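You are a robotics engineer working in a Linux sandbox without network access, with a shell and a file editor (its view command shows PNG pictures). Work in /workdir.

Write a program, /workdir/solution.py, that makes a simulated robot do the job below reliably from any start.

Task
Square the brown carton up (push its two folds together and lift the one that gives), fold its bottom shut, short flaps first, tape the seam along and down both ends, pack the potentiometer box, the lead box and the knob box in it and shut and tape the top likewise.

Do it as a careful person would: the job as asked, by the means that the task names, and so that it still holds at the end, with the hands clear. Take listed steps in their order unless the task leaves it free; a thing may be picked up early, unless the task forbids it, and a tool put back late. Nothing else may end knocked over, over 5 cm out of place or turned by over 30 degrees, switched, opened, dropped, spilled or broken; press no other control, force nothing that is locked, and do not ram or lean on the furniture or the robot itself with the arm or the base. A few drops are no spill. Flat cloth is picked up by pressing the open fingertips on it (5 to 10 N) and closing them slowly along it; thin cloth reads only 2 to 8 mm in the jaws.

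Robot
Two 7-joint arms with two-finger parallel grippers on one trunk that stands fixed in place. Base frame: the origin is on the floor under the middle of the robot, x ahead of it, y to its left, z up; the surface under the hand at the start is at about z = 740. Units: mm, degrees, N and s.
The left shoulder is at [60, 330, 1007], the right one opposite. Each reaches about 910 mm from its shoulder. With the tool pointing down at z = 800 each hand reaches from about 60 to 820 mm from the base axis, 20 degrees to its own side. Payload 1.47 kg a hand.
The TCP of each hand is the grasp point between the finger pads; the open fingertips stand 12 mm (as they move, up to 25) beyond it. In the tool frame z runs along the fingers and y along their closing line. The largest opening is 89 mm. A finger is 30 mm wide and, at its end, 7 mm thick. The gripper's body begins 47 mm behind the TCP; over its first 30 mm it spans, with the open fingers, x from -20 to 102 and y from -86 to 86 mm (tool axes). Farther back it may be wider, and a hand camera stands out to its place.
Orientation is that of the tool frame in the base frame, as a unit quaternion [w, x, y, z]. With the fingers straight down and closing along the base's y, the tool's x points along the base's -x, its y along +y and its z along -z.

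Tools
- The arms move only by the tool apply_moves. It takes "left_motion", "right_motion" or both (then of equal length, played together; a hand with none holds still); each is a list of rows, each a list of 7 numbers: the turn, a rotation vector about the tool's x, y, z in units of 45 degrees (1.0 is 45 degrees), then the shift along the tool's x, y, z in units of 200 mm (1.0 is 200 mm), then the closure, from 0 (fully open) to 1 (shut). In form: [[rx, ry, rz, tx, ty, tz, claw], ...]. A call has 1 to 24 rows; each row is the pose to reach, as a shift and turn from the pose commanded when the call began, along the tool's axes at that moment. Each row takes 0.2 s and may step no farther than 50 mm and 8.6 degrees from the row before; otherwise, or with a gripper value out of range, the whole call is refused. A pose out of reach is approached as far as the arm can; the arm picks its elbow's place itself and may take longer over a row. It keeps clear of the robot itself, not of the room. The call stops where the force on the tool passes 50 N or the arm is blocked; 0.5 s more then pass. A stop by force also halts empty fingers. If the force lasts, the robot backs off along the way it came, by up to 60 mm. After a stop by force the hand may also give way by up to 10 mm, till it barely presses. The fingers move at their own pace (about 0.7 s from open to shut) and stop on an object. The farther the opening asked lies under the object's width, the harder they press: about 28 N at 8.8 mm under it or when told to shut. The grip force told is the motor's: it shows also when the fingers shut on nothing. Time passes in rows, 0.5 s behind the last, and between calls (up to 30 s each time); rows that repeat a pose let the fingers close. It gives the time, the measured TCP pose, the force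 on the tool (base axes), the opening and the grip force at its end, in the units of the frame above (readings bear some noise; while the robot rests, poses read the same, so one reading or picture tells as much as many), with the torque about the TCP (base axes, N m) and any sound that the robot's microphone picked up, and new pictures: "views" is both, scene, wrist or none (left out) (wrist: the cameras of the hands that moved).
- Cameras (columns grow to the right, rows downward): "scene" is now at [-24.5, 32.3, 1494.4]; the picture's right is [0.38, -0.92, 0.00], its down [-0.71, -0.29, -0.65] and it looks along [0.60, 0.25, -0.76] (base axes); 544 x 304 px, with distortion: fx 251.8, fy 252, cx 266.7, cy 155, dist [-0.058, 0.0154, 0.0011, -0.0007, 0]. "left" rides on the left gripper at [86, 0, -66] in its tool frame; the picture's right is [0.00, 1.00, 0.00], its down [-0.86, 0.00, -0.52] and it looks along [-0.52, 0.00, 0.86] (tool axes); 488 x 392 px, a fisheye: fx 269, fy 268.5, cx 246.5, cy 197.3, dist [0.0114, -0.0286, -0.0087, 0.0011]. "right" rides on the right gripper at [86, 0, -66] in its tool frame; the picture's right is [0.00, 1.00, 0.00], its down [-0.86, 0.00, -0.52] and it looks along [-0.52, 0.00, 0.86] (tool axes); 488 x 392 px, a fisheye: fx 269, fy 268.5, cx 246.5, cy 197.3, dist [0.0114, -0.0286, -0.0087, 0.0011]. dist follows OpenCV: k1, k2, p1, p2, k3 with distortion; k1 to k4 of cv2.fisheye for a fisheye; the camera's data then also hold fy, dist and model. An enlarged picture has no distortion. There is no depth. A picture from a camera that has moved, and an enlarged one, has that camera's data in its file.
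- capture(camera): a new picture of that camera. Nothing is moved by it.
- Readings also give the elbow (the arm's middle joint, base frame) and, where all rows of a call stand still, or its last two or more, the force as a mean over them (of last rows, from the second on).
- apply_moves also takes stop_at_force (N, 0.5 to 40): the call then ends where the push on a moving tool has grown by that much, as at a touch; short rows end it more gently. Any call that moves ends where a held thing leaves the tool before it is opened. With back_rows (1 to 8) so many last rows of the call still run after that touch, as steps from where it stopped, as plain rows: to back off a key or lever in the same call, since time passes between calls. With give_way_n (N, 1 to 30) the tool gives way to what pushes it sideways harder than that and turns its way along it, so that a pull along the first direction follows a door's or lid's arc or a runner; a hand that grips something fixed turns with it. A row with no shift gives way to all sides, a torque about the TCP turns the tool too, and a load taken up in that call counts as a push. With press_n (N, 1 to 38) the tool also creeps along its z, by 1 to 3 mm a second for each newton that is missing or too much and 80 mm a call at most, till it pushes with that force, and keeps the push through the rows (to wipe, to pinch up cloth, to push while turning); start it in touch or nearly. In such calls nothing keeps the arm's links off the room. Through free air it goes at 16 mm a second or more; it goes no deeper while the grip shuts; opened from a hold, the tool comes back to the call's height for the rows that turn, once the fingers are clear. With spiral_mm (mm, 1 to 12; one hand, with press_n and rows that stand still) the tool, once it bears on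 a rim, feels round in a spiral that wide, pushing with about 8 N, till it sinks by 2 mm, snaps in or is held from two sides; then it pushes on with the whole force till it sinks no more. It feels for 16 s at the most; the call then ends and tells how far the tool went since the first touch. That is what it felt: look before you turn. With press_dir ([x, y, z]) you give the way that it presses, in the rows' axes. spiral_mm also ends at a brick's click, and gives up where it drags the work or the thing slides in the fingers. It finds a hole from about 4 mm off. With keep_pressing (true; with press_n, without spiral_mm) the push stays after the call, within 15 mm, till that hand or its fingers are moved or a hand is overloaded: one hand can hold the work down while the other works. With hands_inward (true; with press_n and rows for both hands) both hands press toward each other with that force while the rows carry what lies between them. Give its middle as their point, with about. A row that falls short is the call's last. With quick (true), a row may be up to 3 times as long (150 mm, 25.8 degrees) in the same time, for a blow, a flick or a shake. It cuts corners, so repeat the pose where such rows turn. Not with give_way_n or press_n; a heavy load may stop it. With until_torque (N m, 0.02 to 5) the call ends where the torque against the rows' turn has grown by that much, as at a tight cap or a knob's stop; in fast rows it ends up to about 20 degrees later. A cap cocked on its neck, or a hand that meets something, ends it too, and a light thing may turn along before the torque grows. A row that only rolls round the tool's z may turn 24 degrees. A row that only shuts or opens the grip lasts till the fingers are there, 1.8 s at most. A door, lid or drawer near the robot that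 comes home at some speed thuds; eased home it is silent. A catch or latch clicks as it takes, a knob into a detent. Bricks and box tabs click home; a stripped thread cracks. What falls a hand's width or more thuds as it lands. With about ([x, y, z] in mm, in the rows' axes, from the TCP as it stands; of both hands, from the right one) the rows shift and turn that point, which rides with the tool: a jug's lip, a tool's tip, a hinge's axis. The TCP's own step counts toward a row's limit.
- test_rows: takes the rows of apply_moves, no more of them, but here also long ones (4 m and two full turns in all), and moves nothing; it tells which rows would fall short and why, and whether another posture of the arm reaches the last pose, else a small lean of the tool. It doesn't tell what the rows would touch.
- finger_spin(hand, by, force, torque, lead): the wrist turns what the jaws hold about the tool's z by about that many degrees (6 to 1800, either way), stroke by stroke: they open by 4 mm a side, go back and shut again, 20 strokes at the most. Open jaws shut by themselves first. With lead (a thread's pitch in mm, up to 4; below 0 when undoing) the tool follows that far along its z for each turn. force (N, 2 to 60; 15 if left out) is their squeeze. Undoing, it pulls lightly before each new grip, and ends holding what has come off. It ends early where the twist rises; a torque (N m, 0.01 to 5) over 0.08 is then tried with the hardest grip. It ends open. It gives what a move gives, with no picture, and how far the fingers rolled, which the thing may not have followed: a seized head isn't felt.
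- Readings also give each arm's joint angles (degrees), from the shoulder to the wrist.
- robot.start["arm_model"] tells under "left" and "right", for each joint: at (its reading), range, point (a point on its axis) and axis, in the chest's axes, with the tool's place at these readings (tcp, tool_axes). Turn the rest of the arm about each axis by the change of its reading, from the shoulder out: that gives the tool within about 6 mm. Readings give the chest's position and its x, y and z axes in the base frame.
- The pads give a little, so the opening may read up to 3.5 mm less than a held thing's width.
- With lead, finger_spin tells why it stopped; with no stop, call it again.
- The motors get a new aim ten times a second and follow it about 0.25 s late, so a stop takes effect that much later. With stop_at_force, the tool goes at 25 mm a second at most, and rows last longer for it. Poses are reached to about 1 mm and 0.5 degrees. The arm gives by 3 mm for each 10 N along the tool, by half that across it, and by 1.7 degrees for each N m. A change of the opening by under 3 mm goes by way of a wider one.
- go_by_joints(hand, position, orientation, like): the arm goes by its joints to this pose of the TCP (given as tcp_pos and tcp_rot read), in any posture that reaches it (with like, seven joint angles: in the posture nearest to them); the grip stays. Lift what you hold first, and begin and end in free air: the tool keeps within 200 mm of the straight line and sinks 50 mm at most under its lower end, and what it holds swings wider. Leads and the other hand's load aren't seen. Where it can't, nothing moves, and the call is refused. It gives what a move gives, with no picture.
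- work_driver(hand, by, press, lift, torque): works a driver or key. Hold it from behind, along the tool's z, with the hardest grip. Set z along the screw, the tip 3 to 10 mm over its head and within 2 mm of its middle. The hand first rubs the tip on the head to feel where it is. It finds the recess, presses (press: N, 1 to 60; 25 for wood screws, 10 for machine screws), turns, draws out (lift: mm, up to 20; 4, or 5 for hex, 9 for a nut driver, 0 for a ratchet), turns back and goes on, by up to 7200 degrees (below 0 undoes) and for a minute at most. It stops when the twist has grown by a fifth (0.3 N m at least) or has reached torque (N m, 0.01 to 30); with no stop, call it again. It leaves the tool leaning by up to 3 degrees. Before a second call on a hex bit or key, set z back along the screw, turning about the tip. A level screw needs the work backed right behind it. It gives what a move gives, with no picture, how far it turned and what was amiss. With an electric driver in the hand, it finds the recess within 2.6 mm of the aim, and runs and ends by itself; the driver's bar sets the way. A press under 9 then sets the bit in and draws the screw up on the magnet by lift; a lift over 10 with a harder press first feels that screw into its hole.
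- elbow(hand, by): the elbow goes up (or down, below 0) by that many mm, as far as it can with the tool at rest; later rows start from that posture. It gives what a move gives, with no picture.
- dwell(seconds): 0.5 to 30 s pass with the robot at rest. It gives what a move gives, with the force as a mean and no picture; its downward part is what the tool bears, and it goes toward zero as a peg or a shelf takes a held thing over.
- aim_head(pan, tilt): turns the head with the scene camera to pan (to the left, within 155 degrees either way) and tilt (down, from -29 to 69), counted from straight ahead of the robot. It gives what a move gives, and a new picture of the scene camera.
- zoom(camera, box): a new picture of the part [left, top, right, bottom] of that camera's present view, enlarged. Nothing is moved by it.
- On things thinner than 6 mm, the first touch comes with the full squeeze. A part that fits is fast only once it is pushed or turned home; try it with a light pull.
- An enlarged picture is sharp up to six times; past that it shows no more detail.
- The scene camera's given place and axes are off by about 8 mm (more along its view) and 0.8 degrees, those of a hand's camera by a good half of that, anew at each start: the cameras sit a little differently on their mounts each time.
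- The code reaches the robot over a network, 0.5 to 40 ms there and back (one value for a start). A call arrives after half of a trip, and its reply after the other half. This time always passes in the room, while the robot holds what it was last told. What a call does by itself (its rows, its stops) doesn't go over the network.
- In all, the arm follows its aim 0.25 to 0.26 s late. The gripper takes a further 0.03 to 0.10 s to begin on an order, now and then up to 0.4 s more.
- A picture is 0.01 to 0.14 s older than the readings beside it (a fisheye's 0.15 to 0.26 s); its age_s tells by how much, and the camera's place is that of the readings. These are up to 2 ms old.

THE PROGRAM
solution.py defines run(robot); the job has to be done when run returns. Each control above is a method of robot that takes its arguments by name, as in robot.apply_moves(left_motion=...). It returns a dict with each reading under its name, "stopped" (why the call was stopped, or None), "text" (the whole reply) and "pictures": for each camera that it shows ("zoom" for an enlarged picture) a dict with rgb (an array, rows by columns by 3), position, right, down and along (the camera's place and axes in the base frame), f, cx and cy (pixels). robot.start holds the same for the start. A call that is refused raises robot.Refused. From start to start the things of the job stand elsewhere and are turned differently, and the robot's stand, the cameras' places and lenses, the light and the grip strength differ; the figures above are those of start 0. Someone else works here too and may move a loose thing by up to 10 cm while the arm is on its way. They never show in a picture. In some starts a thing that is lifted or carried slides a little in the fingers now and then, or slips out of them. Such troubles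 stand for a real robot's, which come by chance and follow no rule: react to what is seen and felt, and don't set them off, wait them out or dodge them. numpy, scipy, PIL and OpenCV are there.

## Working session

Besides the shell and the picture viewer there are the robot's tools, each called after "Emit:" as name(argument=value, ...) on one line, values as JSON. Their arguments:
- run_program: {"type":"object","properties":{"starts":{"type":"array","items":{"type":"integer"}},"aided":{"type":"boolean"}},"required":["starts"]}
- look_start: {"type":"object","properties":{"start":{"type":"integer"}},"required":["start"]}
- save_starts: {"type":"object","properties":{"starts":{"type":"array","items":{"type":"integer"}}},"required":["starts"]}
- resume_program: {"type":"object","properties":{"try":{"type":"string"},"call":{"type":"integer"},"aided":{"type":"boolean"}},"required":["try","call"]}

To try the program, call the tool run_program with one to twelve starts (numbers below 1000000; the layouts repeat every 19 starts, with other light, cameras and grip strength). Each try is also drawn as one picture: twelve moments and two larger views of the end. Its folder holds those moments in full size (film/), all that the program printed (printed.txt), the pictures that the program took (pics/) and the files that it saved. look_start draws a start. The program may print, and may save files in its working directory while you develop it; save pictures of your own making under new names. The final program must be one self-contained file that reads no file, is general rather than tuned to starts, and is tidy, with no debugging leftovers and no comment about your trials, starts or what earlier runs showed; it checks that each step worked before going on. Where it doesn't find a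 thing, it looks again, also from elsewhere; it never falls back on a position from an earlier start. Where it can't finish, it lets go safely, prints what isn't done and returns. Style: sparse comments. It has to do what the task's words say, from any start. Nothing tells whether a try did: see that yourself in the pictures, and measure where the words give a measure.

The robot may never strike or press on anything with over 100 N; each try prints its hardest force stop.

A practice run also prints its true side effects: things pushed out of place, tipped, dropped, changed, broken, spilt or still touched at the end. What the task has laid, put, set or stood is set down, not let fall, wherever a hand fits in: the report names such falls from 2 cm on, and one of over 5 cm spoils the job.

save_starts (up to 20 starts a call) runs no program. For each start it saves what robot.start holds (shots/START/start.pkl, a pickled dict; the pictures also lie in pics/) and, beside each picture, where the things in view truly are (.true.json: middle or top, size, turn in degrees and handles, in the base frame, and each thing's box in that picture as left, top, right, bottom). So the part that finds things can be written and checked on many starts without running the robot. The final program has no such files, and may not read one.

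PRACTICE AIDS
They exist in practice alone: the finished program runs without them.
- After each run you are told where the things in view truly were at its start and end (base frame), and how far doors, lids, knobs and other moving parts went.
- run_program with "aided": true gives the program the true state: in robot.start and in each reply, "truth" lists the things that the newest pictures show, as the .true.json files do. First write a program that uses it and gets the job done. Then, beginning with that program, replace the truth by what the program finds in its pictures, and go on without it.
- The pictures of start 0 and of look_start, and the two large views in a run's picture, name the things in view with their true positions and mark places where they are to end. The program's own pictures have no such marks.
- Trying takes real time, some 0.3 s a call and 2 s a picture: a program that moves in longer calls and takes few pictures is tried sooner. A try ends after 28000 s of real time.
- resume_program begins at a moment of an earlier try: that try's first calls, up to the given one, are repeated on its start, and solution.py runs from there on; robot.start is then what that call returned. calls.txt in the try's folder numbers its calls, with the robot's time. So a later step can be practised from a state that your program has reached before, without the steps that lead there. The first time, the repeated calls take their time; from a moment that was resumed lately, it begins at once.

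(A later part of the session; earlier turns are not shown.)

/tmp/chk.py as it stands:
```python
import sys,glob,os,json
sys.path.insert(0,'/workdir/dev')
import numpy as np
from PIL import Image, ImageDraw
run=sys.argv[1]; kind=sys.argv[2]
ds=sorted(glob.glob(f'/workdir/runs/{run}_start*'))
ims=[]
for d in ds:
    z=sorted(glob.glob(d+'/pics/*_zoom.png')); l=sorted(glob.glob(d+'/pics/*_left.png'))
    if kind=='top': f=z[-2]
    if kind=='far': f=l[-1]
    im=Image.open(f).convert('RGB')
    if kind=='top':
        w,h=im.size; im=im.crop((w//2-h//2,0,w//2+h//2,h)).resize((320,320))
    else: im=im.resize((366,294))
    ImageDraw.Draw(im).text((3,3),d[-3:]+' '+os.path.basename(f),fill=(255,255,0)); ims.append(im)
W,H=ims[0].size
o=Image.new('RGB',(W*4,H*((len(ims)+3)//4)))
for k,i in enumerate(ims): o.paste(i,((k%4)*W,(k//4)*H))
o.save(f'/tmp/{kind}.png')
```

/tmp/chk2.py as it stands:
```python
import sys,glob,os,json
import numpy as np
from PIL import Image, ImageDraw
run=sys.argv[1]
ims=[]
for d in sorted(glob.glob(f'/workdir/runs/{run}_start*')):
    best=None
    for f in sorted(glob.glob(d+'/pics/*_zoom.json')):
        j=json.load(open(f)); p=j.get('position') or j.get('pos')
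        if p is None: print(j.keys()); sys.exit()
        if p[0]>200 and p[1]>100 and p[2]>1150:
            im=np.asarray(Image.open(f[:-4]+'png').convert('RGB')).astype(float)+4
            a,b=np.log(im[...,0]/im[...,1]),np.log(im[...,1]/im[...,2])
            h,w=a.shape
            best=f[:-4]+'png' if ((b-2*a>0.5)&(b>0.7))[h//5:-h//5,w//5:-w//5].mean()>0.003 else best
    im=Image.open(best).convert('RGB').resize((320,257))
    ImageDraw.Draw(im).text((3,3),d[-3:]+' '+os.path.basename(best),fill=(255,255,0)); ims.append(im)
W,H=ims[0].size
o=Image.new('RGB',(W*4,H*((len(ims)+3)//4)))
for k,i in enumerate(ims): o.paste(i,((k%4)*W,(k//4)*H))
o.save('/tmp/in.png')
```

View /tmp/in.png

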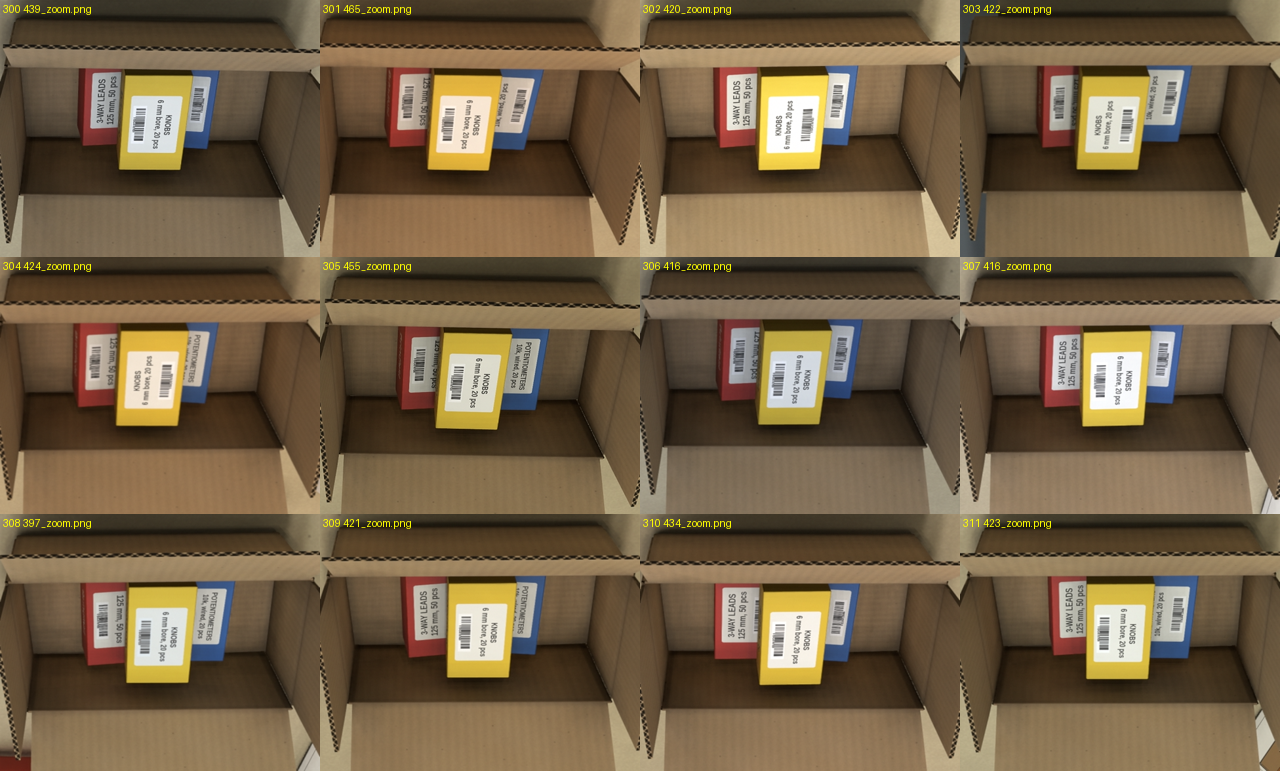

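View /workdir/runs/070_start310/film.png

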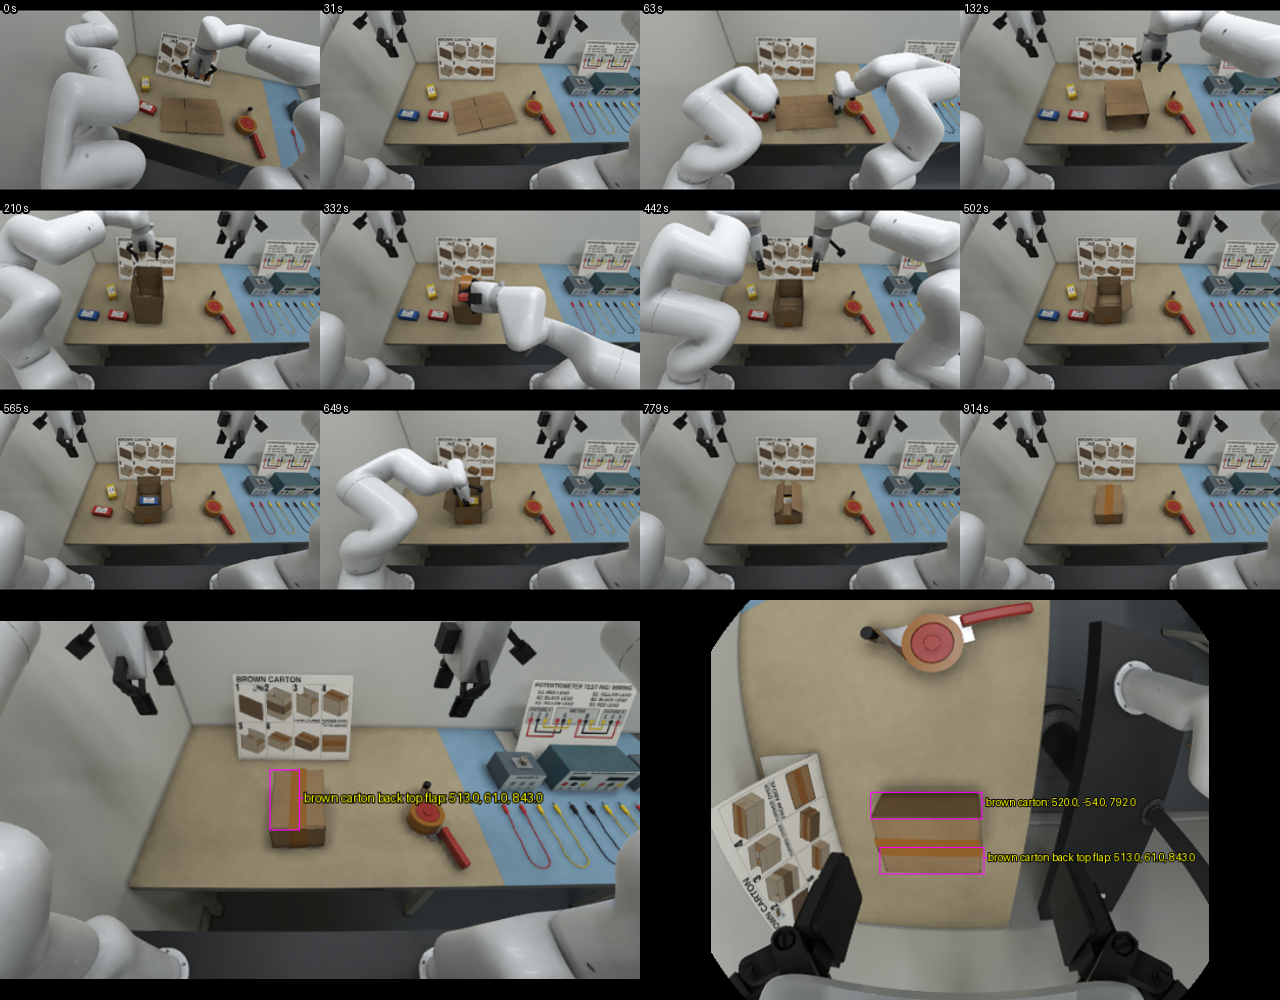

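```bash
cd /workdir; cmp solution.py runs/070_start300/solution.py && echo same
```

```text
same
```

Emit:
run_program(starts=[312,313,314,315,316,317,318,319,320,321,322,323])

```text
start 312: the program ran to its end; ended at 899 s after 500 calls; force stops 0; side effects: none; picture: runs/071_start312/film.png
truly, at the start (base frame, mm): brown carton middle [392.0, 52.0, 742.0], turned -72.0 degrees; potentiometer box middle [388.0, 383.0, 760.0], turned 42.0 degrees; brown carton inside top [349.0, 38.0, 818.0], turned -72.0 degrees; lead box middle [534.0, 306.0, 760.0], turned -93.0 degrees; knob box middle [662.0, 289.0, 760.0], turned -143.0 degrees; brown carton back top flap middle [522.0, -63.0, 751.0], turned to 0.0 degrees (shut 90.0, open 0.0); brown carton front top flap middle [476.0, 79.0, 742.0], turned to 0.0 degrees (shut 90.0, open 0.0); brown carton left top flap middle [462.0, 111.0, 748.0], turned to 0.0 degrees (shut 90.0, open 0.0); brown carton back wall middle [437.0, -91.0, 751.0], turned to 178.0 degrees (shut 90.0, open 0.0); brown carton left wall middle [381.0, 85.0, 748.0], turned to 2.0 degrees (shut 90.0, open 0.0); brown carton back bottom flap middle [353.0, -118.0, 751.0], turned to 0.0 degrees (shut 90.0, open 0.0); brown carton front bottom flap middle [307.0, 25.0, 742.0], turned to 0.0 degrees (shut 90.0, open 0.0); brown carton left bottom flap middle [300.0, 59.0, 748.0], turned to 0.0 degrees (shut 90.0, open 0.0); carton leaflet middle [816.0, -5.0, 873.0], turned -81.0 degrees; red tape gun middle [505.0, -340.0, 769.0], turned -9.0 degrees
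truly, at the end (base frame, mm): brown carton middle [517.0, -44.0, 792.0], turned 180.0 degrees; brown carton back top flap middle [511.0, 71.0, 843.0], turned to 89.9 degrees (shut 90.0, open 0.0); brown carton right top flap middle [440.0, 35.0, 839.0], turned to 89.7 degrees (shut 90.0, open 0.0)
truly, parts that move: brown carton back top flap turns from 90 (shut) to 0 (open) degrees: 0 at the start, -69 to 89.9 on the way, 89.9 at the end; brown carton front top flap turns from 90 (shut) to 0 (open) degrees: 0 at the start, -69.7 to 90 on the way, 90 at the end; brown carton left top flap turns from 90 (shut) to 0 (open) degrees: 0 at the start, -1 to 104.3 on the way, 89.7 at the end; brown carton back wall turns from 90 (shut) to 0 (open) degrees: 178 at the start, 45 to 178 on the way, 92.6 at the end; brown carton left wall turns from 90 (shut) to 0 (open) degrees: 2 at the start, 2 to 135 on the way, 87.4 at the end; brown carton back bottom flap turns from 90 (shut) to 0 (open) degrees: 0 at the start, 0 to 90.3 on the way, 90 at the end; brown carton front bottom flap turns from 90 (shut) to 0 (open) degrees: 0 at the start, 0 to 90.4 on the way, 90 at the end; brown carton left bottom flap turns from 90 (shut) to 0 (open) degrees: 0 at the start, 0 to 162.4 on the way, 89.7 at the end
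Trouble: a move was stopped: stopped in row 11 (left hand): the held thing left the tool; the commanded pose is now the measured one
The carton is packed and taped.

start 313: the program ran to its end; ended at 898 s after 513 calls; force stops 0; side effects: none; picture: runs/071_start313/film.png
truly, at the start (base frame, mm): brown carton middle [593.0, 0.0, 742.0], turned -87.0 degrees; potentiometer box middle [491.0, 197.0, 760.0], turned -95.0 degrees; brown carton inside top [548.0, -2.0, 818.0], turned -87.0 degrees; lead box middle [598.0, 328.0, 760.0], turned -76.0 degrees; knob box middle [718.0, 244.0, 760.0], turned -130.0 degrees; brown carton back bottom flap middle [511.0, -154.0, 751.0], turned to 0.0 degrees (shut 90.0, open 0.0); brown carton front bottom flap middle [504.0, -4.0, 742.0], turned to 0.0 degrees (shut 90.0, open 0.0); brown carton left bottom flap middle [506.0, 31.0, 748.0], turned to 0.0 degrees (shut 90.0, open 0.0); brown carton back wall middle [600.0, -150.0, 751.0], turned to 178.0 degrees (shut 90.0, open 0.0); brown carton left wall middle [591.0, 35.0, 748.0], turned to 2.0 degrees (shut 90.0, open 0.0); brown carton left top flap middle [676.0, 39.0, 748.0], turned to 0.0 degrees (shut 90.0, open 0.0); brown carton back top flap middle [688.0, -146.0, 751.0], turned to 0.0 degrees (shut 90.0, open 0.0); brown carton front top flap middle [682.0, 4.0, 742.0], turned to 0.0 degrees (shut 90.0, open 0.0)
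truly, at the end (base frame, mm): brown carton middle [517.0, -54.0, 792.0], turned 179.0 degrees; brown carton back top flap middle [512.0, 62.0, 843.0], turned to 89.5 degrees (shut 90.0, open 0.0)
truly, parts that move: brown carton back bottom flap turns from 90 (shut) to 0 (open) degrees: 0 at the start, 0 to 90.5 on the way, 90 at the end; brown carton front bottom flap turns from 90 (shut) to 0 (open) degrees: 0 at the start, 0 to 90.4 on the way, 90 at the end; brown carton left bottom flap turns from 90 (shut) to 0 (open) degrees: 0 at the start, 0 to 159.1 on the way, 89.7 at the end; brown carton back wall turns from 90 (shut) to 0 (open) degrees: 178 at the start, 45 to 178 on the way, 92.6 at the end; brown carton left wall turns from 90 (shut) to 0 (open) degrees: 2 at the start, 2 to 135 on the way, 87.4 at the end; brown carton left top flap turns from 90 (shut) to 0 (open) degrees: 0 at the start, -0.3 to 105.6 on the way, 89.7 at the end; brown carton back top flap turns from 90 (shut) to 0 (open) degrees: 0 at the start, -72.1 to 89.5 on the way, 89.5 at the end; brown carton front top flap turns from 90 (shut) to 0 (open) degrees: 0 at the start, -71.1 to 89.8 on the way, 89.7 at the end
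The carton is packed and taped.

start 314: the program ran to its end; ended at 917 s after 522 calls; force stops 0; side effects: none; picture: runs/071_start314/film.png
truly, at the start (base frame, mm): brown carton middle [618.0, 37.0, 742.0], turned -90.0 degrees; potentiometer box middle [498.0, 227.0, 760.0], turned -33.0 degrees; brown carton inside top [573.0, 37.0, 818.0], turned -90.0 degrees; lead box middle [629.0, 357.0, 760.0], turned -179.0 degrees; knob box middle [728.0, 223.0, 760.0], turned -123.0 degrees; brown carton back bottom flap middle [529.0, -113.0, 751.0], turned to 0.0 degrees (shut 90.0, open 0.0); brown carton left bottom flap middle [533.0, 73.0, 748.0], turned to 0.0 degrees (shut 90.0, open 0.0); brown carton front bottom flap middle [529.0, 37.0, 742.0], turned to 0.0 degrees (shut 90.0, open 0.0); brown carton left wall middle [618.0, 72.0, 748.0], turned to 2.0 degrees (shut 90.0, open 0.0); brown carton back wall middle [618.0, -113.0, 751.0], turned to 178.0 degrees (shut 90.0, open 0.0); brown carton left top flap middle [703.0, 72.0, 748.0], turned to 0.0 degrees (shut 90.0, open 0.0)
truly, at the end (base frame, mm): brown carton middle [531.0, -52.0, 792.0], turned -179.0 degrees; brown carton back top flap middle [523.0, 64.0, 843.0], turned to 90.0 degrees (shut 90.0, open 0.0)
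truly, parts that move: brown carton back bottom flap turns from 90 (shut) to 0 (open) degrees: 0 at the start, 0 to 90 on the way, 90 at the end; brown carton left bottom flap turns from 90 (shut) to 0 (open) degrees: 0 at the start, 0 to 159.2 on the way, 89.7 at the end; brown carton front bottom flap turns from 90 (shut) to 0 (open) degrees: 0 at the start, 0 to 90 on the way, 90 at the end; brown carton left wall turns from 90 (shut) to 0 (open) degrees: 2 at the start, 2 to 135 on the way, 87.4 at the end; brown carton back wall turns from 90 (shut) to 0 (open) degrees: 178 at the start, 45 to 178 on the way, 92.6 at the end; brown carton left top flap turns from 90 (shut) to 0 (open) degrees: 0 at the start, -0.6 to 107.2 on the way, 89.7 at the end; brown carton front top flap turns from 90 (shut) to 0 (open) degrees: 0 at the start, -73.4 to 90.1 on the way, 90 at the end; brown carton back top flap turns from 90 (shut) to 0 (open) degrees: 0 at the start, -71 to 90.1 on the way, 90 at the end
Trouble: a move was stopped: stopped in row 12 (right hand): the held thing left the tool; the commanded pose is now the measured one
Trouble: a move was stopped: stopped in row 12 (right hand): the held thing left the tool; the commanded pose is now the measured one
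The carton is packed and taped.

start 315: the program ran to its end; ended at 1146 s after 620 calls; force stops 0; side effects: none; picture: runs/071_start315/film.png
truly, at the start (base frame, mm): potentiometer box middle [377.0, 365.0, 760.0], turned 142.0 degrees; brown carton inside top [468.0, 68.0, 818.0], turned -120.0 degrees; lead box middle [531.0, 295.0, 760.0], turned -89.0 degrees; knob box middle [639.0, 256.0, 760.0], turned 141.0 degrees; brown carton back bottom flap middle [354.0, -40.0, 751.0], turned to 0.0 degrees (shut 90.0, open 0.0); brown carton back wall middle [431.0, -84.0, 751.0], turned to 178.0 degrees (shut 90.0, open 0.0); brown carton back top flap middle [508.0, -129.0, 751.0], turned to 0.0 degrees (shut 90.0, open 0.0); brown carton front bottom flap middle [430.0, 90.0, 742.0], turned to 0.0 degrees (shut 90.0, open 0.0); brown carton left bottom flap middle [451.0, 118.0, 748.0], turned to 0.0 degrees (shut 90.0, open 0.0); brown carton left wall middle [524.0, 76.0, 748.0], turned to 2.0 degrees (shut 90.0, open 0.0); brown carton front top flap middle [583.0, 0.0, 742.0], turned to 0.0 degrees (shut 90.0, open 0.0); brown carton left top flap middle [597.0, 33.0, 748.0], turned to 0.0 degrees (shut 90.0, open 0.0)
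truly, at the end (base frame, mm): brown carton middle [518.0, -43.0, 792.0], turned -180.0 degrees; brown carton back top flap middle [511.0, 72.0, 843.0], turned to 90.0 degrees (shut 90.0, open 0.0); brown carton right top flap middle [441.0, 35.0, 839.0], turned to 89.7 degrees (shut 90.0, open 0.0)
truly, parts that move: brown carton back bottom flap turns from 90 (shut) to 0 (open) degrees: 0 at the start, 0 to 90.6 on the way, 90 at the end; brown carton back wall turns from 90 (shut) to 0 (open) degrees: 178 at the start, 45 to 178 on the way, 92.6 at the end; brown carton back top flap turns from 90 (shut) to 0 (open) degrees: 0 at the start, -74.2 to 90 on the way, 90 at the end; brown carton front bottom flap turns from 90 (shut) to 0 (open) degrees: 0 at the start, 0 to 90.4 on the way, 90 at the end; brown carton left bottom flap turns from 90 (shut) to 0 (open) degrees: 0 at the start, 0 to 162.6 on the way, 89.7 at the end; brown carton left wall turns from 90 (shut) to 0 (open) degrees: 2 at the start, 2 to 135 on the way, 87.4 at the end; brown carton front top flap turns from 90 (shut) to 0 (open) degrees: 0 at the start, -70.4 to 90 on the way, 90 at the end; brown carton left top flap turns from 90 (shut) to 0 (open) degrees: 0 at the start, -0.6 to 104.4 on the way, 89.7 at the end
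Trouble: a move was stopped: stopped in row 20 (right hand): the held thing left the tool; the commanded pose is now the measured one
Trouble: a move was stopped: stopped in row 12 (right hand): the held thing left the tool; the commanded pose is now the measured one
The carton is packed and taped.

start 316: the program ran to its end; ended at 920 s after 510 calls; force stops 0; side effects: none; picture: runs/071_start316/film.png
truly, at the start (base frame, mm): brown carton middle [571.0, 145.0, 742.0], turned -91.0 degrees; potentiometer box middle [525.0, 340.0, 760.0], turned -23.0 degrees; brown carton inside top [526.0, 146.0, 818.0], turned -91.0 degrees; lead box middle [640.0, 471.0, 760.0], turned -4.0 degrees; knob box middle [768.0, 386.0, 760.0], turned -93.0 degrees; brown carton back bottom flap middle [480.0, -3.0, 751.0], turned to 0.0 degrees (shut 90.0, open 0.0); brown carton back wall middle [569.0, -5.0, 751.0], turned to 178.0 degrees (shut 90.0, open 0.0); brown carton front bottom flap middle [482.0, 147.0, 742.0], turned to 0.0 degrees (shut 90.0, open 0.0); brown carton back top flap middle [657.0, -6.0, 751.0], turned to 0.0 degrees (shut 90.0, open 0.0); brown carton left bottom flap middle [487.0, 182.0, 748.0], turned to 0.0 degrees (shut 90.0, open 0.0); brown carton left wall middle [571.0, 180.0, 748.0], turned to 2.0 degrees (shut 90.0, open 0.0); red tape gun middle [537.0, -296.0, 769.0], turned 36.0 degrees; brown carton front top flap middle [660.0, 144.0, 742.0], turned to 0.0 degrees (shut 90.0, open 0.0); brown carton left top flap middle [656.0, 179.0, 748.0], turned to 0.0 degrees (shut 90.0, open 0.0)
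truly, at the end (base frame, mm): brown carton middle [517.0, -46.0, 792.0], turned 180.0 degrees; brown carton back top flap middle [511.0, 69.0, 843.0], turned to 89.8 degrees (shut 90.0, open 0.0); brown carton right top flap middle [440.0, 32.0, 839.0], turned to 89.7 degrees (shut 90.0, open 0.0)
truly, parts that move: brown carton back bottom flap turns from 90 (shut) to 0 (open) degrees: 0 at the start, 0 to 90.6 on the way, 90 at the end; brown carton back wall turns from 90 (shut) to 0 (open) degrees: 178 at the start, 45 to 178 on the way, 92.6 at the end; brown carton front bottom flap turns from 90 (shut) to 0 (open) degrees: 0 at the start, 0 to 90.4 on the way, 90 at the end; brown carton back top flap turns from 90 (shut) to 0 (open) degrees: 0 at the start, -72.1 to 90 on the way, 89.8 at the end; brown carton left bottom flap turns from 90 (shut) to 0 (open) degrees: 0 at the start, 0 to 160.3 on the way, 89.7 at the end; brown carton left wall turns from 90 (shut) to 0 (open) degrees: 2 at the start, 2 to 135 on the way, 87.4 at the end; brown carton front top flap turns from 90 (shut) to 0 (open) degrees: 0 at the start, -72.2 to 90.1 on the way, 90 at the end; brown carton left top flap turns from 90 (shut) to 0 (open) degrees: 0 at the start, 0 to 102.9 on the way, 89.7 at the end
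Trouble: a move was stopped: stopped in row 11 (right hand): the held thing left the tool; the commanded pose is now the measured one
The carton is packed and taped.

start 317: the program ran to its end; ended at 858 s after 479 calls; force stops 0; side effects: none; picture: runs/071_start317/film.png
truly, at the start (base frame, mm): potentiometer box middle [292.0, 242.0, 760.0], turned 92.0 degrees; brown carton inside top [488.0, 79.0, 818.0], turned -126.0 degrees; lead box middle [411.0, 292.0, 760.0], turned 129.0 degrees; knob box middle [561.0, 296.0, 760.0], turned 147.0 degrees; brown carton back top flap middle [509.0, -121.0, 751.0], turned to 0.0 degrees (shut 90.0, open 0.0); brown carton back wall middle [437.0, -69.0, 751.0], turned to 178.0 degrees (shut 90.0, open 0.0); brown carton front top flap middle [596.0, 1.0, 742.0], turned to 0.0 degrees (shut 90.0, open 0.0); brown carton left top flap middle [614.0, 32.0, 748.0], turned to 0.0 degrees (shut 90.0, open 0.0); brown carton back bottom flap middle [365.0, -18.0, 751.0], turned to 0.0 degrees (shut 90.0, open 0.0); brown carton left wall middle [544.0, 81.0, 748.0], turned to 2.0 degrees (shut 90.0, open 0.0); brown carton front bottom flap middle [452.0, 104.0, 742.0], turned to 0.0 degrees (shut 90.0, open 0.0); carton leaflet middle [795.0, -31.0, 873.0], turned -96.0 degrees; brown carton left bottom flap middle [475.0, 131.0, 748.0], turned to 0.0 degrees (shut 90.0, open 0.0); red tape gun middle [429.0, -372.0, 769.0], turned 22.0 degrees
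truly, at the end (base frame, mm): brown carton middle [515.0, -43.0, 792.0], turned -179.0 degrees; brown carton back top flap middle [507.0, 72.0, 843.0], turned to 89.5 degrees (shut 90.0, open 0.0); brown carton right top flap middle [437.0, 34.0, 839.0], turned to 89.7 degrees (shut 90.0, open 0.0)
truly, parts that move: brown carton back top flap turns from 90 (shut) to 0 (open) degrees: 0 at the start, -71.3 to 89.5 on the way, 89.5 at the end; brown carton back wall turns from 90 (shut) to 0 (open) degrees: 178 at the start, 45 to 178 on the way, 92.6 at the end; brown carton front top flap turns from 90 (shut) to 0 (open) degrees: 0 at the start, -72.6 to 89.6 on the way, 89.5 at the end; brown carton left top flap turns from 90 (shut) to 0 (open) degrees: 0 at the start, 0 to 103.1 on the way, 89.7 at the end; brown carton back bottom flap turns from 90 (shut) to 0 (open) degrees: 0 at the start, 0 to 90.6 on the way, 90 at the end; brown carton left wall turns from 90 (shut) to 0 (open) degrees: 2 at the start, 2 to 135 on the way, 87.4 at the end; brown carton front bottom flap turns from 90 (shut) to 0 (open) degrees: 0 at the start, 0 to 90.4 on the way, 90 at the end; brown carton left bottom flap turns from 90 (shut) to 0 (open) degrees: 0 at the start, 0 to 161.1 on the way, 89.7 at the end
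The carton is packed and taped.

start 318: the program ran to its end; ended at 897 s after 540 calls; force stops 0; side effects: none; picture: runs/071_start318/film.png
truly, at the start (base frame, mm): brown carton middle [382.0, 128.0, 742.0], turned -98.0 degrees; potentiometer box middle [325.0, 390.0, 760.0], turned 173.0 degrees; brown carton inside top [338.0, 134.0, 818.0], turned -98.0 degrees; lead box middle [537.0, 288.0, 760.0], turned -113.0 degrees; knob box middle [616.0, 444.0, 760.0], turned 120.0 degrees; brown carton back top flap middle [449.0, -33.0, 751.0], turned to 0.0 degrees (shut 90.0, open 0.0); brown carton back wall middle [361.0, -21.0, 751.0], turned to 178.0 degrees (shut 90.0, open 0.0); brown carton front top flap middle [470.0, 115.0, 742.0], turned to 0.0 degrees (shut 90.0, open 0.0); brown carton left top flap middle [471.0, 150.0, 748.0], turned to 0.0 degrees (shut 90.0, open 0.0); brown carton left wall middle [387.0, 163.0, 748.0], turned to 2.0 degrees (shut 90.0, open 0.0); brown carton back bottom flap middle [273.0, -8.0, 751.0], turned to 0.0 degrees (shut 90.0, open 0.0); brown carton front bottom flap middle [294.0, 140.0, 742.0], turned to 0.0 degrees (shut 90.0, open 0.0); brown carton left bottom flap middle [303.0, 175.0, 748.0], turned to 0.0 degrees (shut 90.0, open 0.0); carton leaflet middle [779.0, 100.0, 873.0], turned -99.0 degrees
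truly, at the end (base frame, mm): brown carton middle [495.0, -37.0, 792.0], turned -178.0 degrees; brown carton back top flap middle [485.0, 79.0, 844.0], turned to 88.9 degrees (shut 90.0, open 0.0); brown carton right top flap middle [416.0, 39.0, 839.0], turned to 89.7 degrees (shut 90.0, open 0.0)
truly, parts that move: brown carton back top flap turns from 90 (shut) to 0 (open) degrees: 0 at the start, -72.9 to 88.9 on the way, 88.9 at the end; brown carton back wall turns from 90 (shut) to 0 (open) degrees: 178 at the start, 45 to 178 on the way, 92.6 at the end; brown carton front top flap turns from 90 (shut) to 0 (open) degrees: 0 at the start, -69.7 to 89.2 on the way, 89.1 at the end; brown carton left top flap turns from 90 (shut) to 0 (open) degrees: 0 at the start, 0 to 104.6 on the way, 89.7 at the end; brown carton left wall turns from 90 (shut) to 0 (open) degrees: 2 at the start, 2 to 135 on the way, 87.4 at the end; brown carton back bottom flap turns from 90 (shut) to 0 (open) degrees: 0 at the start, 0 to 90.6 on the way, 90 at the end; brown carton front bottom flap turns from 90 (shut) to 0 (open) degrees: 0 at the start, 0 to 90.4 on the way, 90 at the end; brown carton left bottom flap turns from 90 (shut) to 0 (open) degrees: 0 at the start, 0 to 160.3 on the way, 89.7 at the end
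The carton is packed and taped.

start 319: the program ran to its end; ended at 842 s after 472 calls; force stops 0; side effects: none; picture: runs/071_start319/film.png
truly, at the start (base frame, mm): brown carton middle [442.0, -21.0, 742.0], turned -106.0 degrees; potentiometer box middle [440.0, 246.0, 760.0], turned 152.0 degrees; brown carton inside top [399.0, -9.0, 818.0], turned -106.0 degrees; lead box middle [659.0, 374.0, 760.0], turned 166.0 degrees; knob box middle [675.0, 253.0, 760.0], turned 17.0 degrees; brown carton back wall middle [400.0, -165.0, 751.0], turned to 178.0 degrees (shut 90.0, open 0.0); brown carton left wall middle [452.0, 12.0, 748.0], turned to 2.0 degrees (shut 90.0, open 0.0); brown carton back top flap middle [485.0, -190.0, 751.0], turned to 0.0 degrees (shut 90.0, open 0.0); brown carton front top flap middle [527.0, -46.0, 742.0], turned to 0.0 degrees (shut 90.0, open 0.0); brown carton left top flap middle [533.0, -11.0, 748.0], turned to 0.0 degrees (shut 90.0, open 0.0); brown carton back bottom flap middle [315.0, -140.0, 751.0], turned to 0.0 degrees (shut 90.0, open 0.0); brown carton front bottom flap middle [356.0, 4.0, 742.0], turned to 0.0 degrees (shut 90.0, open 0.0); brown carton left bottom flap middle [370.0, 36.0, 748.0], turned to 0.0 degrees (shut 90.0, open 0.0); carton leaflet middle [825.0, -30.0, 873.0], turned -78.0 degrees; red tape gun middle [527.0, -421.0, 769.0], turned 20.0 degrees
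truly, at the end (base frame, mm): brown carton middle [514.0, -46.0, 792.0], turned 179.0 degrees; brown carton back top flap middle [509.0, 69.0, 843.0], turned to 90.0 degrees (shut 90.0, open 0.0); brown carton right top flap middle [438.0, 33.0, 839.0], turned to 89.7 degrees (shut 90.0, open 0.0)
truly, parts that move: brown carton back wall turns from 90 (shut) to 0 (open) degrees: 178 at the start, 45 to 178 on the way, 92.6 at the end; brown carton left wall turns from 90 (shut) to 0 (open) degrees: 2 at the start, 2 to 135 on the way, 87.4 at the end; brown carton back top flap turns from 90 (shut) to 0 (open) degrees: 0 at the start, -71.9 to 90 on the way, 90 at the end; brown carton front top flap turns from 90 (shut) to 0 (open) degrees: 0 at the start, -71 to 90 on the way, 90 at the end; brown carton left top flap turns from 90 (shut) to 0 (open) degrees: 0 at the start, 0 to 104.7 on the way, 89.7 at the end; brown carton back bottom flap turns from 90 (shut) to 0 (open) degrees: 0 at the start, 0 to 90.6 on the way, 90 at the end; brown carton front bottom flap turns from 90 (shut) to 0 (open) degrees: 0 at the start, 0 to 90.4 on the way, 90 at the end; brown carton left bottom flap turns from 90 (shut) to 0 (open) degrees: 0 at the start, 0 to 160.8 on the way, 89.7 at the end
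The carton is packed and taped.

start 320: the program ran to its end; ended at 1106 s after 615 calls; force stops 0; side effects: none; picture: runs/071_start320/film.png
truly, at the start (base frame, mm): brown carton middle [554.0, -17.0, 742.0], turned -75.0 degrees; potentiometer box middle [438.0, 361.0, 760.0], turned 174.0 degrees; brown carton inside top [511.0, -29.0, 818.0], turned -75.0 degrees; lead box middle [489.0, 243.0, 760.0], turned -81.0 degrees; knob box middle [660.0, 322.0, 760.0], turned -27.0 degrees; brown carton left bottom flap middle [463.0, -5.0, 748.0], turned to 0.0 degrees (shut 90.0, open 0.0); brown carton front bottom flap middle [469.0, -40.0, 742.0], turned to 0.0 degrees (shut 90.0, open 0.0); brown carton left wall middle [545.0, 17.0, 748.0], turned to 2.0 degrees (shut 90.0, open 0.0); brown carton back bottom flap middle [507.0, -185.0, 751.0], turned to 0.0 degrees (shut 90.0, open 0.0); brown carton back wall middle [593.0, -162.0, 751.0], turned to 178.0 degrees (shut 90.0, open 0.0); brown carton left top flap middle [628.0, 38.0, 748.0], turned to 0.0 degrees (shut 90.0, open 0.0); brown carton front top flap middle [640.0, 5.0, 742.0], turned to 0.0 degrees (shut 90.0, open 0.0); brown carton back top flap middle [679.0, -140.0, 751.0], turned to 0.0 degrees (shut 90.0, open 0.0); red tape gun middle [597.0, -380.0, 769.0], turned 5.0 degrees
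truly, at the end (base frame, mm): brown carton middle [519.0, -40.0, 792.0], turned 180.0 degrees; brown carton back top flap middle [513.0, 75.0, 843.0], turned to 89.9 degrees (shut 90.0, open 0.0); brown carton right top flap middle [443.0, 38.0, 839.0], turned to 89.7 degrees (shut 90.0, open 0.0)
truly, parts that move: brown carton left bottom flap turns from 90 (shut) to 0 (open) degrees: 0 at the start, 0 to 162.1 on the way, 89.7 at the end; brown carton front bottom flap turns from 90 (shut) to 0 (open) degrees: 0 at the start, 0 to 90.2 on the way, 90 at the end; brown carton left wall turns from 90 (shut) to 0 (open) degrees: 2 at the start, 2 to 135 on the way, 87.4 at the end; brown carton back bottom flap turns from 90 (shut) to 0 (open) degrees: 0 at the start, 0 to 90.7 on the way, 90 at the end; brown carton back wall turns from 90 (shut) to 0 (open) degrees: 178 at the start, 45 to 178 on the way, 92.6 at the end; brown carton left top flap turns from 90 (shut) to 0 (open) degrees: 0 at the start, -0.3 to 104.8 on the way, 89.7 at the end; brown carton front top flap turns from 90 (shut) to 0 (open) degrees: 0 at the start, -71.6 to 90.1 on the way, 90 at the end; brown carton back top flap turns from 90 (shut) to 0 (open) degrees: 0 at the start, -71.5 to 90 on the way, 89.9 at the end
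Trouble: a move was stopped: stopped in row 10 (right hand): the held thing left the tool; the commanded pose is now the measured one
Trouble: a move was stopped: stopped in row 3 (left hand): the held thing left the tool; the commanded pose is now the measured one
Trouble: a move was stopped: stopped in row 21 (right hand): the held thing left the tool; the commanded pose is now the measured one
Trouble: a move was stopped: stopped in row 12 (right hand): the held thing left the tool; the commanded pose is now the measured one
The carton is packed and taped.

start 321: the program ran to its end; ended at 910 s after 496 calls; force stops 0; side effects: none; picture: runs/071_start321/film.png
truly, at the start (base frame, mm): brown carton middle [468.0, 87.0, 742.0], turned -90.0 degrees; potentiometer box middle [353.0, 400.0, 760.0], turned 176.0 degrees; brown carton inside top [423.0, 87.0, 818.0], turned -90.0 degrees; lead box middle [492.0, 354.0, 760.0], turned 101.0 degrees; knob box middle [649.0, 271.0, 760.0], turned 50.0 degrees; brown carton back wall middle [468.0, -62.0, 751.0], turned to 178.0 degrees (shut 90.0, open 0.0); brown carton back bottom flap middle [379.0, -62.0, 751.0], turned to 0.0 degrees (shut 90.0, open 0.0); brown carton left wall middle [468.0, 123.0, 748.0], turned to 2.0 degrees (shut 90.0, open 0.0); brown carton back top flap middle [557.0, -63.0, 751.0], turned to 0.0 degrees (shut 90.0, open 0.0); brown carton front bottom flap middle [379.0, 87.0, 742.0], turned to 0.0 degrees (shut 90.0, open 0.0); brown carton left bottom flap middle [383.0, 123.0, 748.0], turned to 0.0 degrees (shut 90.0, open 0.0); brown carton front top flap middle [557.0, 87.0, 742.0], turned to 0.0 degrees (shut 90.0, open 0.0); brown carton left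 top flap middle [553.0, 123.0, 748.0], turned to 0.0 degrees (shut 90.0, open 0.0)
truly, at the end (base frame, mm): brown carton middle [517.0, -42.0, 792.0], turned -179.0 degrees; brown carton back top flap middle [514.0, 74.0, 844.0], turned to 88.5 degrees (shut 90.0, open 0.0); brown carton right top flap middle [442.0, 34.0, 839.0], turned to 89.6 degrees (shut 90.0, open 0.0)
truly, parts that move: brown carton back wall turns from 90 (shut) to 0 (open) degrees: 178 at the start, 45 to 178 on the way, 90.7 at the end; brown carton back bottom flap turns from 90 (shut) to 0 (open) degrees: 0 at the start, 0 to 90.5 on the way, 90 at the end; brown carton left wall turns from 90 (shut) to 0 (open) degrees: 2 at the start, 2 to 135 on the way, 89.3 at the end; brown carton back top flap turns from 90 (shut) to 0 (open) degrees: 0 at the start, -73 to 88.5 on the way, 88.5 at the end; brown carton front bottom flap turns from 90 (shut) to 0 (open) degrees: 0 at the start, 0 to 90.5 on the way, 90 at the end; brown carton left bottom flap turns from 90 (shut) to 0 (open) degrees: 0 at the start, 0 to 159.1 on the way, 89.7 at the end; brown carton front top flap turns from 90 (shut) to 0 (open) degrees: 0 at the start, -74.1 to 90 on the way, 88.4 at the end; brown carton left top flap turns from 90 (shut) to 0 (open) degrees: 0 at the start, 0 to 107.1 on the way, 89.6 at the end
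Trouble: a move was stopped: stopped (right hand): the held thing left the tool; the commanded pose is now the measured one
The carton is packed and taped.

start 322: the program ran to its end; ended at 811 s after 447 calls; force stops 1, the hardest at 56 N; side effects: none; picture: runs/071_start322/film.png
truly, at the start (base frame, mm): brown carton middle [576.0, 62.0, 742.0], turned -87.0 degrees; potentiometer box middle [616.0, 397.0, 760.0], turned 94.0 degrees; brown carton inside top [531.0, 60.0, 818.0], turned -87.0 degrees; lead box middle [715.0, 262.0, 760.0], turned 34.0 degrees; knob box middle [782.0, 390.0, 760.0], turned -137.0 degrees; brown carton back bottom flap middle [494.0, -92.0, 751.0], turned to 0.0 degrees (shut 90.0, open 0.0); brown carton front bottom flap middle [487.0, 57.0, 742.0], turned to 0.0 degrees (shut 90.0, open 0.0); brown carton left bottom flap middle [489.0, 93.0, 748.0], turned to 0.0 degrees (shut 90.0, open 0.0); brown carton back wall middle [583.0, -88.0, 751.0], turned to 178.0 degrees (shut 90.0, open 0.0); brown carton left wall middle [574.0, 97.0, 748.0], turned to 2.0 degrees (shut 90.0, open 0.0); brown carton back top flap middle [672.0, -83.0, 751.0], turned to 0.0 degrees (shut 90.0, open 0.0)
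truly, at the end (base frame, mm): brown carton middle [530.0, -95.0, 792.0], turned -179.0 degrees; potentiometer box middle [564.0, -14.0, 767.0], turned 92.0 degrees; lead box middle [492.0, -23.0, 767.0], turned -89.0 degrees; knob box middle [527.0, -27.0, 806.0], turned 92.0 degrees; brown carton back top flap middle [520.0, 67.0, 880.0], turned to -13.5 degrees (shut 90.0, open 0.0); brown carton front top flap middle [531.0, -111.0, 878.0], turned to -25.3 degrees (shut 90.0, open 0.0); brown carton left top flap middle [604.0, -18.0, 857.0], turned to 61.4 degrees (shut 90.0, open 0.0); brown carton right top flap middle [446.0, -19.0, 859.0], turned to 59.3 degrees (shut 90.0, open 0.0); brown carton back wall middle [520.0, 58.0, 792.0], turned to 92.5 degrees (shut 90.0, open 0.0); brown carton left wall middle [637.0, -16.0, 792.0], turned to 87.5 degrees (shut 90.0, open 0.0); brown carton right wall middle [414.0, -21.0, 792.0], turned to 87.5 degrees (shut 90.0, open 0.0); brown carton back bottom flap middle [521.0, 20.0, 742.0], turned to 90.0 degrees (shut 90.0, open 0.0); brown carton left bottom flap middle [599.0, -18.0, 745.0], turned to 89.7 degrees (shut 90.0, open 0.0); brown carton front bottom flap middle [529.0, -57.0, 742.0], turned to 90.0 degrees (shut 90.0, open 0.0); brown carton right bottom flap middle [452.0, -19.0, 745.0], turned to 89.7 degrees (shut 90.0, open 0.0)
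truly, parts that move: brown carton back bottom flap turns from 90 (shut) to 0 (open) degrees: 0 at the start, 0 to 90.6 on the way, 90 at the end; brown carton front bottom flap turns from 90 (shut) to 0 (open) degrees: 0 at the start, 0 to 90.4 on the way, 90 at the end; brown carton left bottom flap turns from 90 (shut) to 0 (open) degrees: 0 at the start, 0 to 160.5 on the way, 89.7 at the end; brown carton back wall turns from 90 (shut) to 0 (open) degrees: 178 at the start, 45 to 178 on the way, 92.5 at the end; brown carton left wall turns from 90 (shut) to 0 (open) degrees: 2 at the start, 2 to 135 on the way, 87.5 at the end; brown carton back top flap turns from 90 (shut) to 0 (open) degrees: 0 at the start, -71.9 to 1.5 on the way, -13.5 at the end; brown carton left top flap turns from 90 (shut) to 0 (open) degrees: 0 at the start, -0.8 to 105.9 on the way, 61.4 at the end; brown carton front top flap turns from 90 (shut) to 0 (open) degrees: 0 at the start, -70.4 to 1.4 on the way, -25.3 at the end
Trouble: a move was stopped: stopped in row 7 (right hand): the force on the tool changed by as much as was asked; the commanded pose now lies on the row's line, as far along as the tool got
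Trouble: a move was stopped: stopped in row 15 (left hand): the force on the tool changed by as much as was asked; the commanded pose now lies on the row's line, as far along as the tool got
Trouble: right hand out of reach, approached as far as the arm can: row 5 (row 5: the arm would meet the other arm; short by 6.0 mm and 1.0 degrees)
Trouble: right hand out of reach, approached as far as the arm can: row 2 (row 2: the arm would meet the other arm; short by 0.0 mm and 4.0 degrees)
Trouble: right hand out of reach, approached as far as the arm can: row 2 (row 2: the arm would meet the other arm; short by 0.0 mm and 4.0 degrees)
Stopped, since a move was stopped: stopped in row 1 (right hand): the arm was blocked (hand on the other arm); the commanded pose is now the measured one. Not done: folding the top shut, taping the top.

start 323: the program ran to its end; ended at 950 s after 505 calls; force stops 0; side effects: none; picture: runs/071_start323/film.png
truly, at the start (base frame, mm): brown carton middle [515.0, 99.0, 742.0], turned -76.0 degrees; potentiometer box middle [518.0, 340.0, 760.0], turned -14.0 degrees; brown carton inside top [472.0, 89.0, 818.0], turned -76.0 degrees; lead box middle [495.0, 498.0, 760.0], turned 79.0 degrees; knob box middle [719.0, 398.0, 760.0], turned -140.0 degrees; brown carton left bottom flap middle [425.0, 113.0, 748.0], turned to 0.0 degrees (shut 90.0, open 0.0); brown carton front bottom flap middle [429.0, 78.0, 742.0], turned to 0.0 degrees (shut 90.0, open 0.0); brown carton back bottom flap middle [464.0, -67.0, 751.0], turned to 0.0 degrees (shut 90.0, open 0.0); brown carton left wall middle [507.0, 133.0, 748.0], turned to 2.0 degrees (shut 90.0, open 0.0); brown carton back wall middle [551.0, -47.0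, 751.0], turned to 178.0 degrees (shut 90.0, open 0.0); brown carton left top flap middle [590.0, 153.0, 748.0], turned to 0.0 degrees (shut 90.0, open 0.0); brown carton front top flap middle [602.0, 120.0, 742.0], turned to 0.0 degrees (shut 90.0, open 0.0); brown carton back top flap middle [637.0, -26.0, 751.0], turned to 0.0 degrees (shut 90.0, open 0.0); red tape gun middle [521.0, -255.0, 769.0], turned 25.0 degrees
truly, at the end (base frame, mm): brown carton middle [514.0, -41.0, 792.0], turned 179.0 degrees; brown carton back top flap middle [509.0, 74.0, 843.0], turned to 90.2 degrees (shut 90.0, open 0.0); brown carton right top flap middle [438.0, 38.0, 839.0], turned to 89.9 degrees (shut 90.0, open 0.0)
truly, parts that move: brown carton left bottom flap turns from 90 (shut) to 0 (open) degrees: 0 at the start, 0 to 161.1 on the way, 89.7 at the end; brown carton front bottom flap turns from 90 (shut) to 0 (open) degrees: 0 at the start, 0 to 90.4 on the way, 90 at the end; brown carton back bottom flap turns from 90 (shut) to 0 (open) degrees: 0 at the start, 0 to 90.6 on the way, 90 at the end; brown carton left wall turns from 90 (shut) to 0 (open) degrees: 2 at the start, 2 to 135 on the way, 87.4 at the end; brown carton back wall turns from 90 (shut) to 0 (open) degrees: 178 at the start, 45 to 178 on the way, 92.6 at the end; brown carton left top flap turns from 90 (shut) to 0 (open) degrees: 0 at the start, 0 to 104.6 on the way, 89.9 at the end; brown carton front top flap turns from 90 (shut) to 0 (open) degrees: 0 at the start, -70.5 to 90.3 on the way, 90.2 at the end; brown carton back top flap turns from 90 (shut) to 0 (open) degrees: 0 at the start, -72.2 to 90.3 on the way, 90.2 at the end
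Trouble: a move was stopped: stopped in row 21 (right hand): the held thing left the tool; the commanded pose is now the measured one
The carton is packed and taped.
```

```bash
cd /workdir; tail -42 runs/071_start322/calls.txt | tr '\n' ';'; echo; ls runs/071_start322/pics/*.png | tail -22 | xargs -n1 basename | tr '\n' ' '; ls runs/071_start322/film
```

```text
406 709.7 s apply_moves;407 712.5 s apply_moves;408 716.1 s apply_moves;409 717.2 s apply_moves;410 720.9 s go_by_joints;411 721.0 s zoom;412 721.1 s capture;413 721.1 s zoom;414 721.2 s zoom;415 724.7 s go_by_joints;416 730.3 s go_by_joints;417 732.6 s apply_moves;418 732.7 s zoom;419 740.1 s apply_moves;420 742.4 s apply_moves;421 746.0 s dwell;422 748.9 s apply_moves;423 750.2 s apply_moves;424 755.6 s go_by_joints;425 758.8 s go_by_joints;426 758.8 s zoom;427 759.0 s zoom;428 761.1 s go_by_joints;429 762.8 s go_by_joints;430 764.3 s apply_moves;431 764.4 s zoom;432 768.8 s apply_moves;433 778.4 s apply_moves;434 781.3 s apply_moves;435 790.5 s apply_moves;436 793.7 s apply_moves;437 796.6 s apply_moves;438 798.7 s apply_moves;439 800.2 s apply_moves;440 801.0 s apply_moves;441 803.1 s apply_moves;442 804.2 s apply_moves;443 804.9 s apply_moves;444 807.8 s apply_moves;445 809.4 s apply_moves;446 810.1 s apply_moves;447 810.8 s apply_moves;
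426_zoom.png 427_left.png 428_zoom.png 429_zoom.png 430_left.png 431_zoom.png 432_right.png 433_zoom.png 434_scene.png 435_zoom.png 436_zoom.png 441_left.png 442_zoom.png 448_zoom.png 455_zoom.png 456_left.png 457_zoom.png 458_zoom.png 462_zoom.png 471_zoom.png 472_zoom.png 476_zoom.png 00_0s.png
01_34s.png
02_59s.png
03_95s.png
04_139s.png
05_238s.png
06_335s.png
07_479s.png
08_563s.png
09_620s.png
10_671s.png
11_811s.png
```

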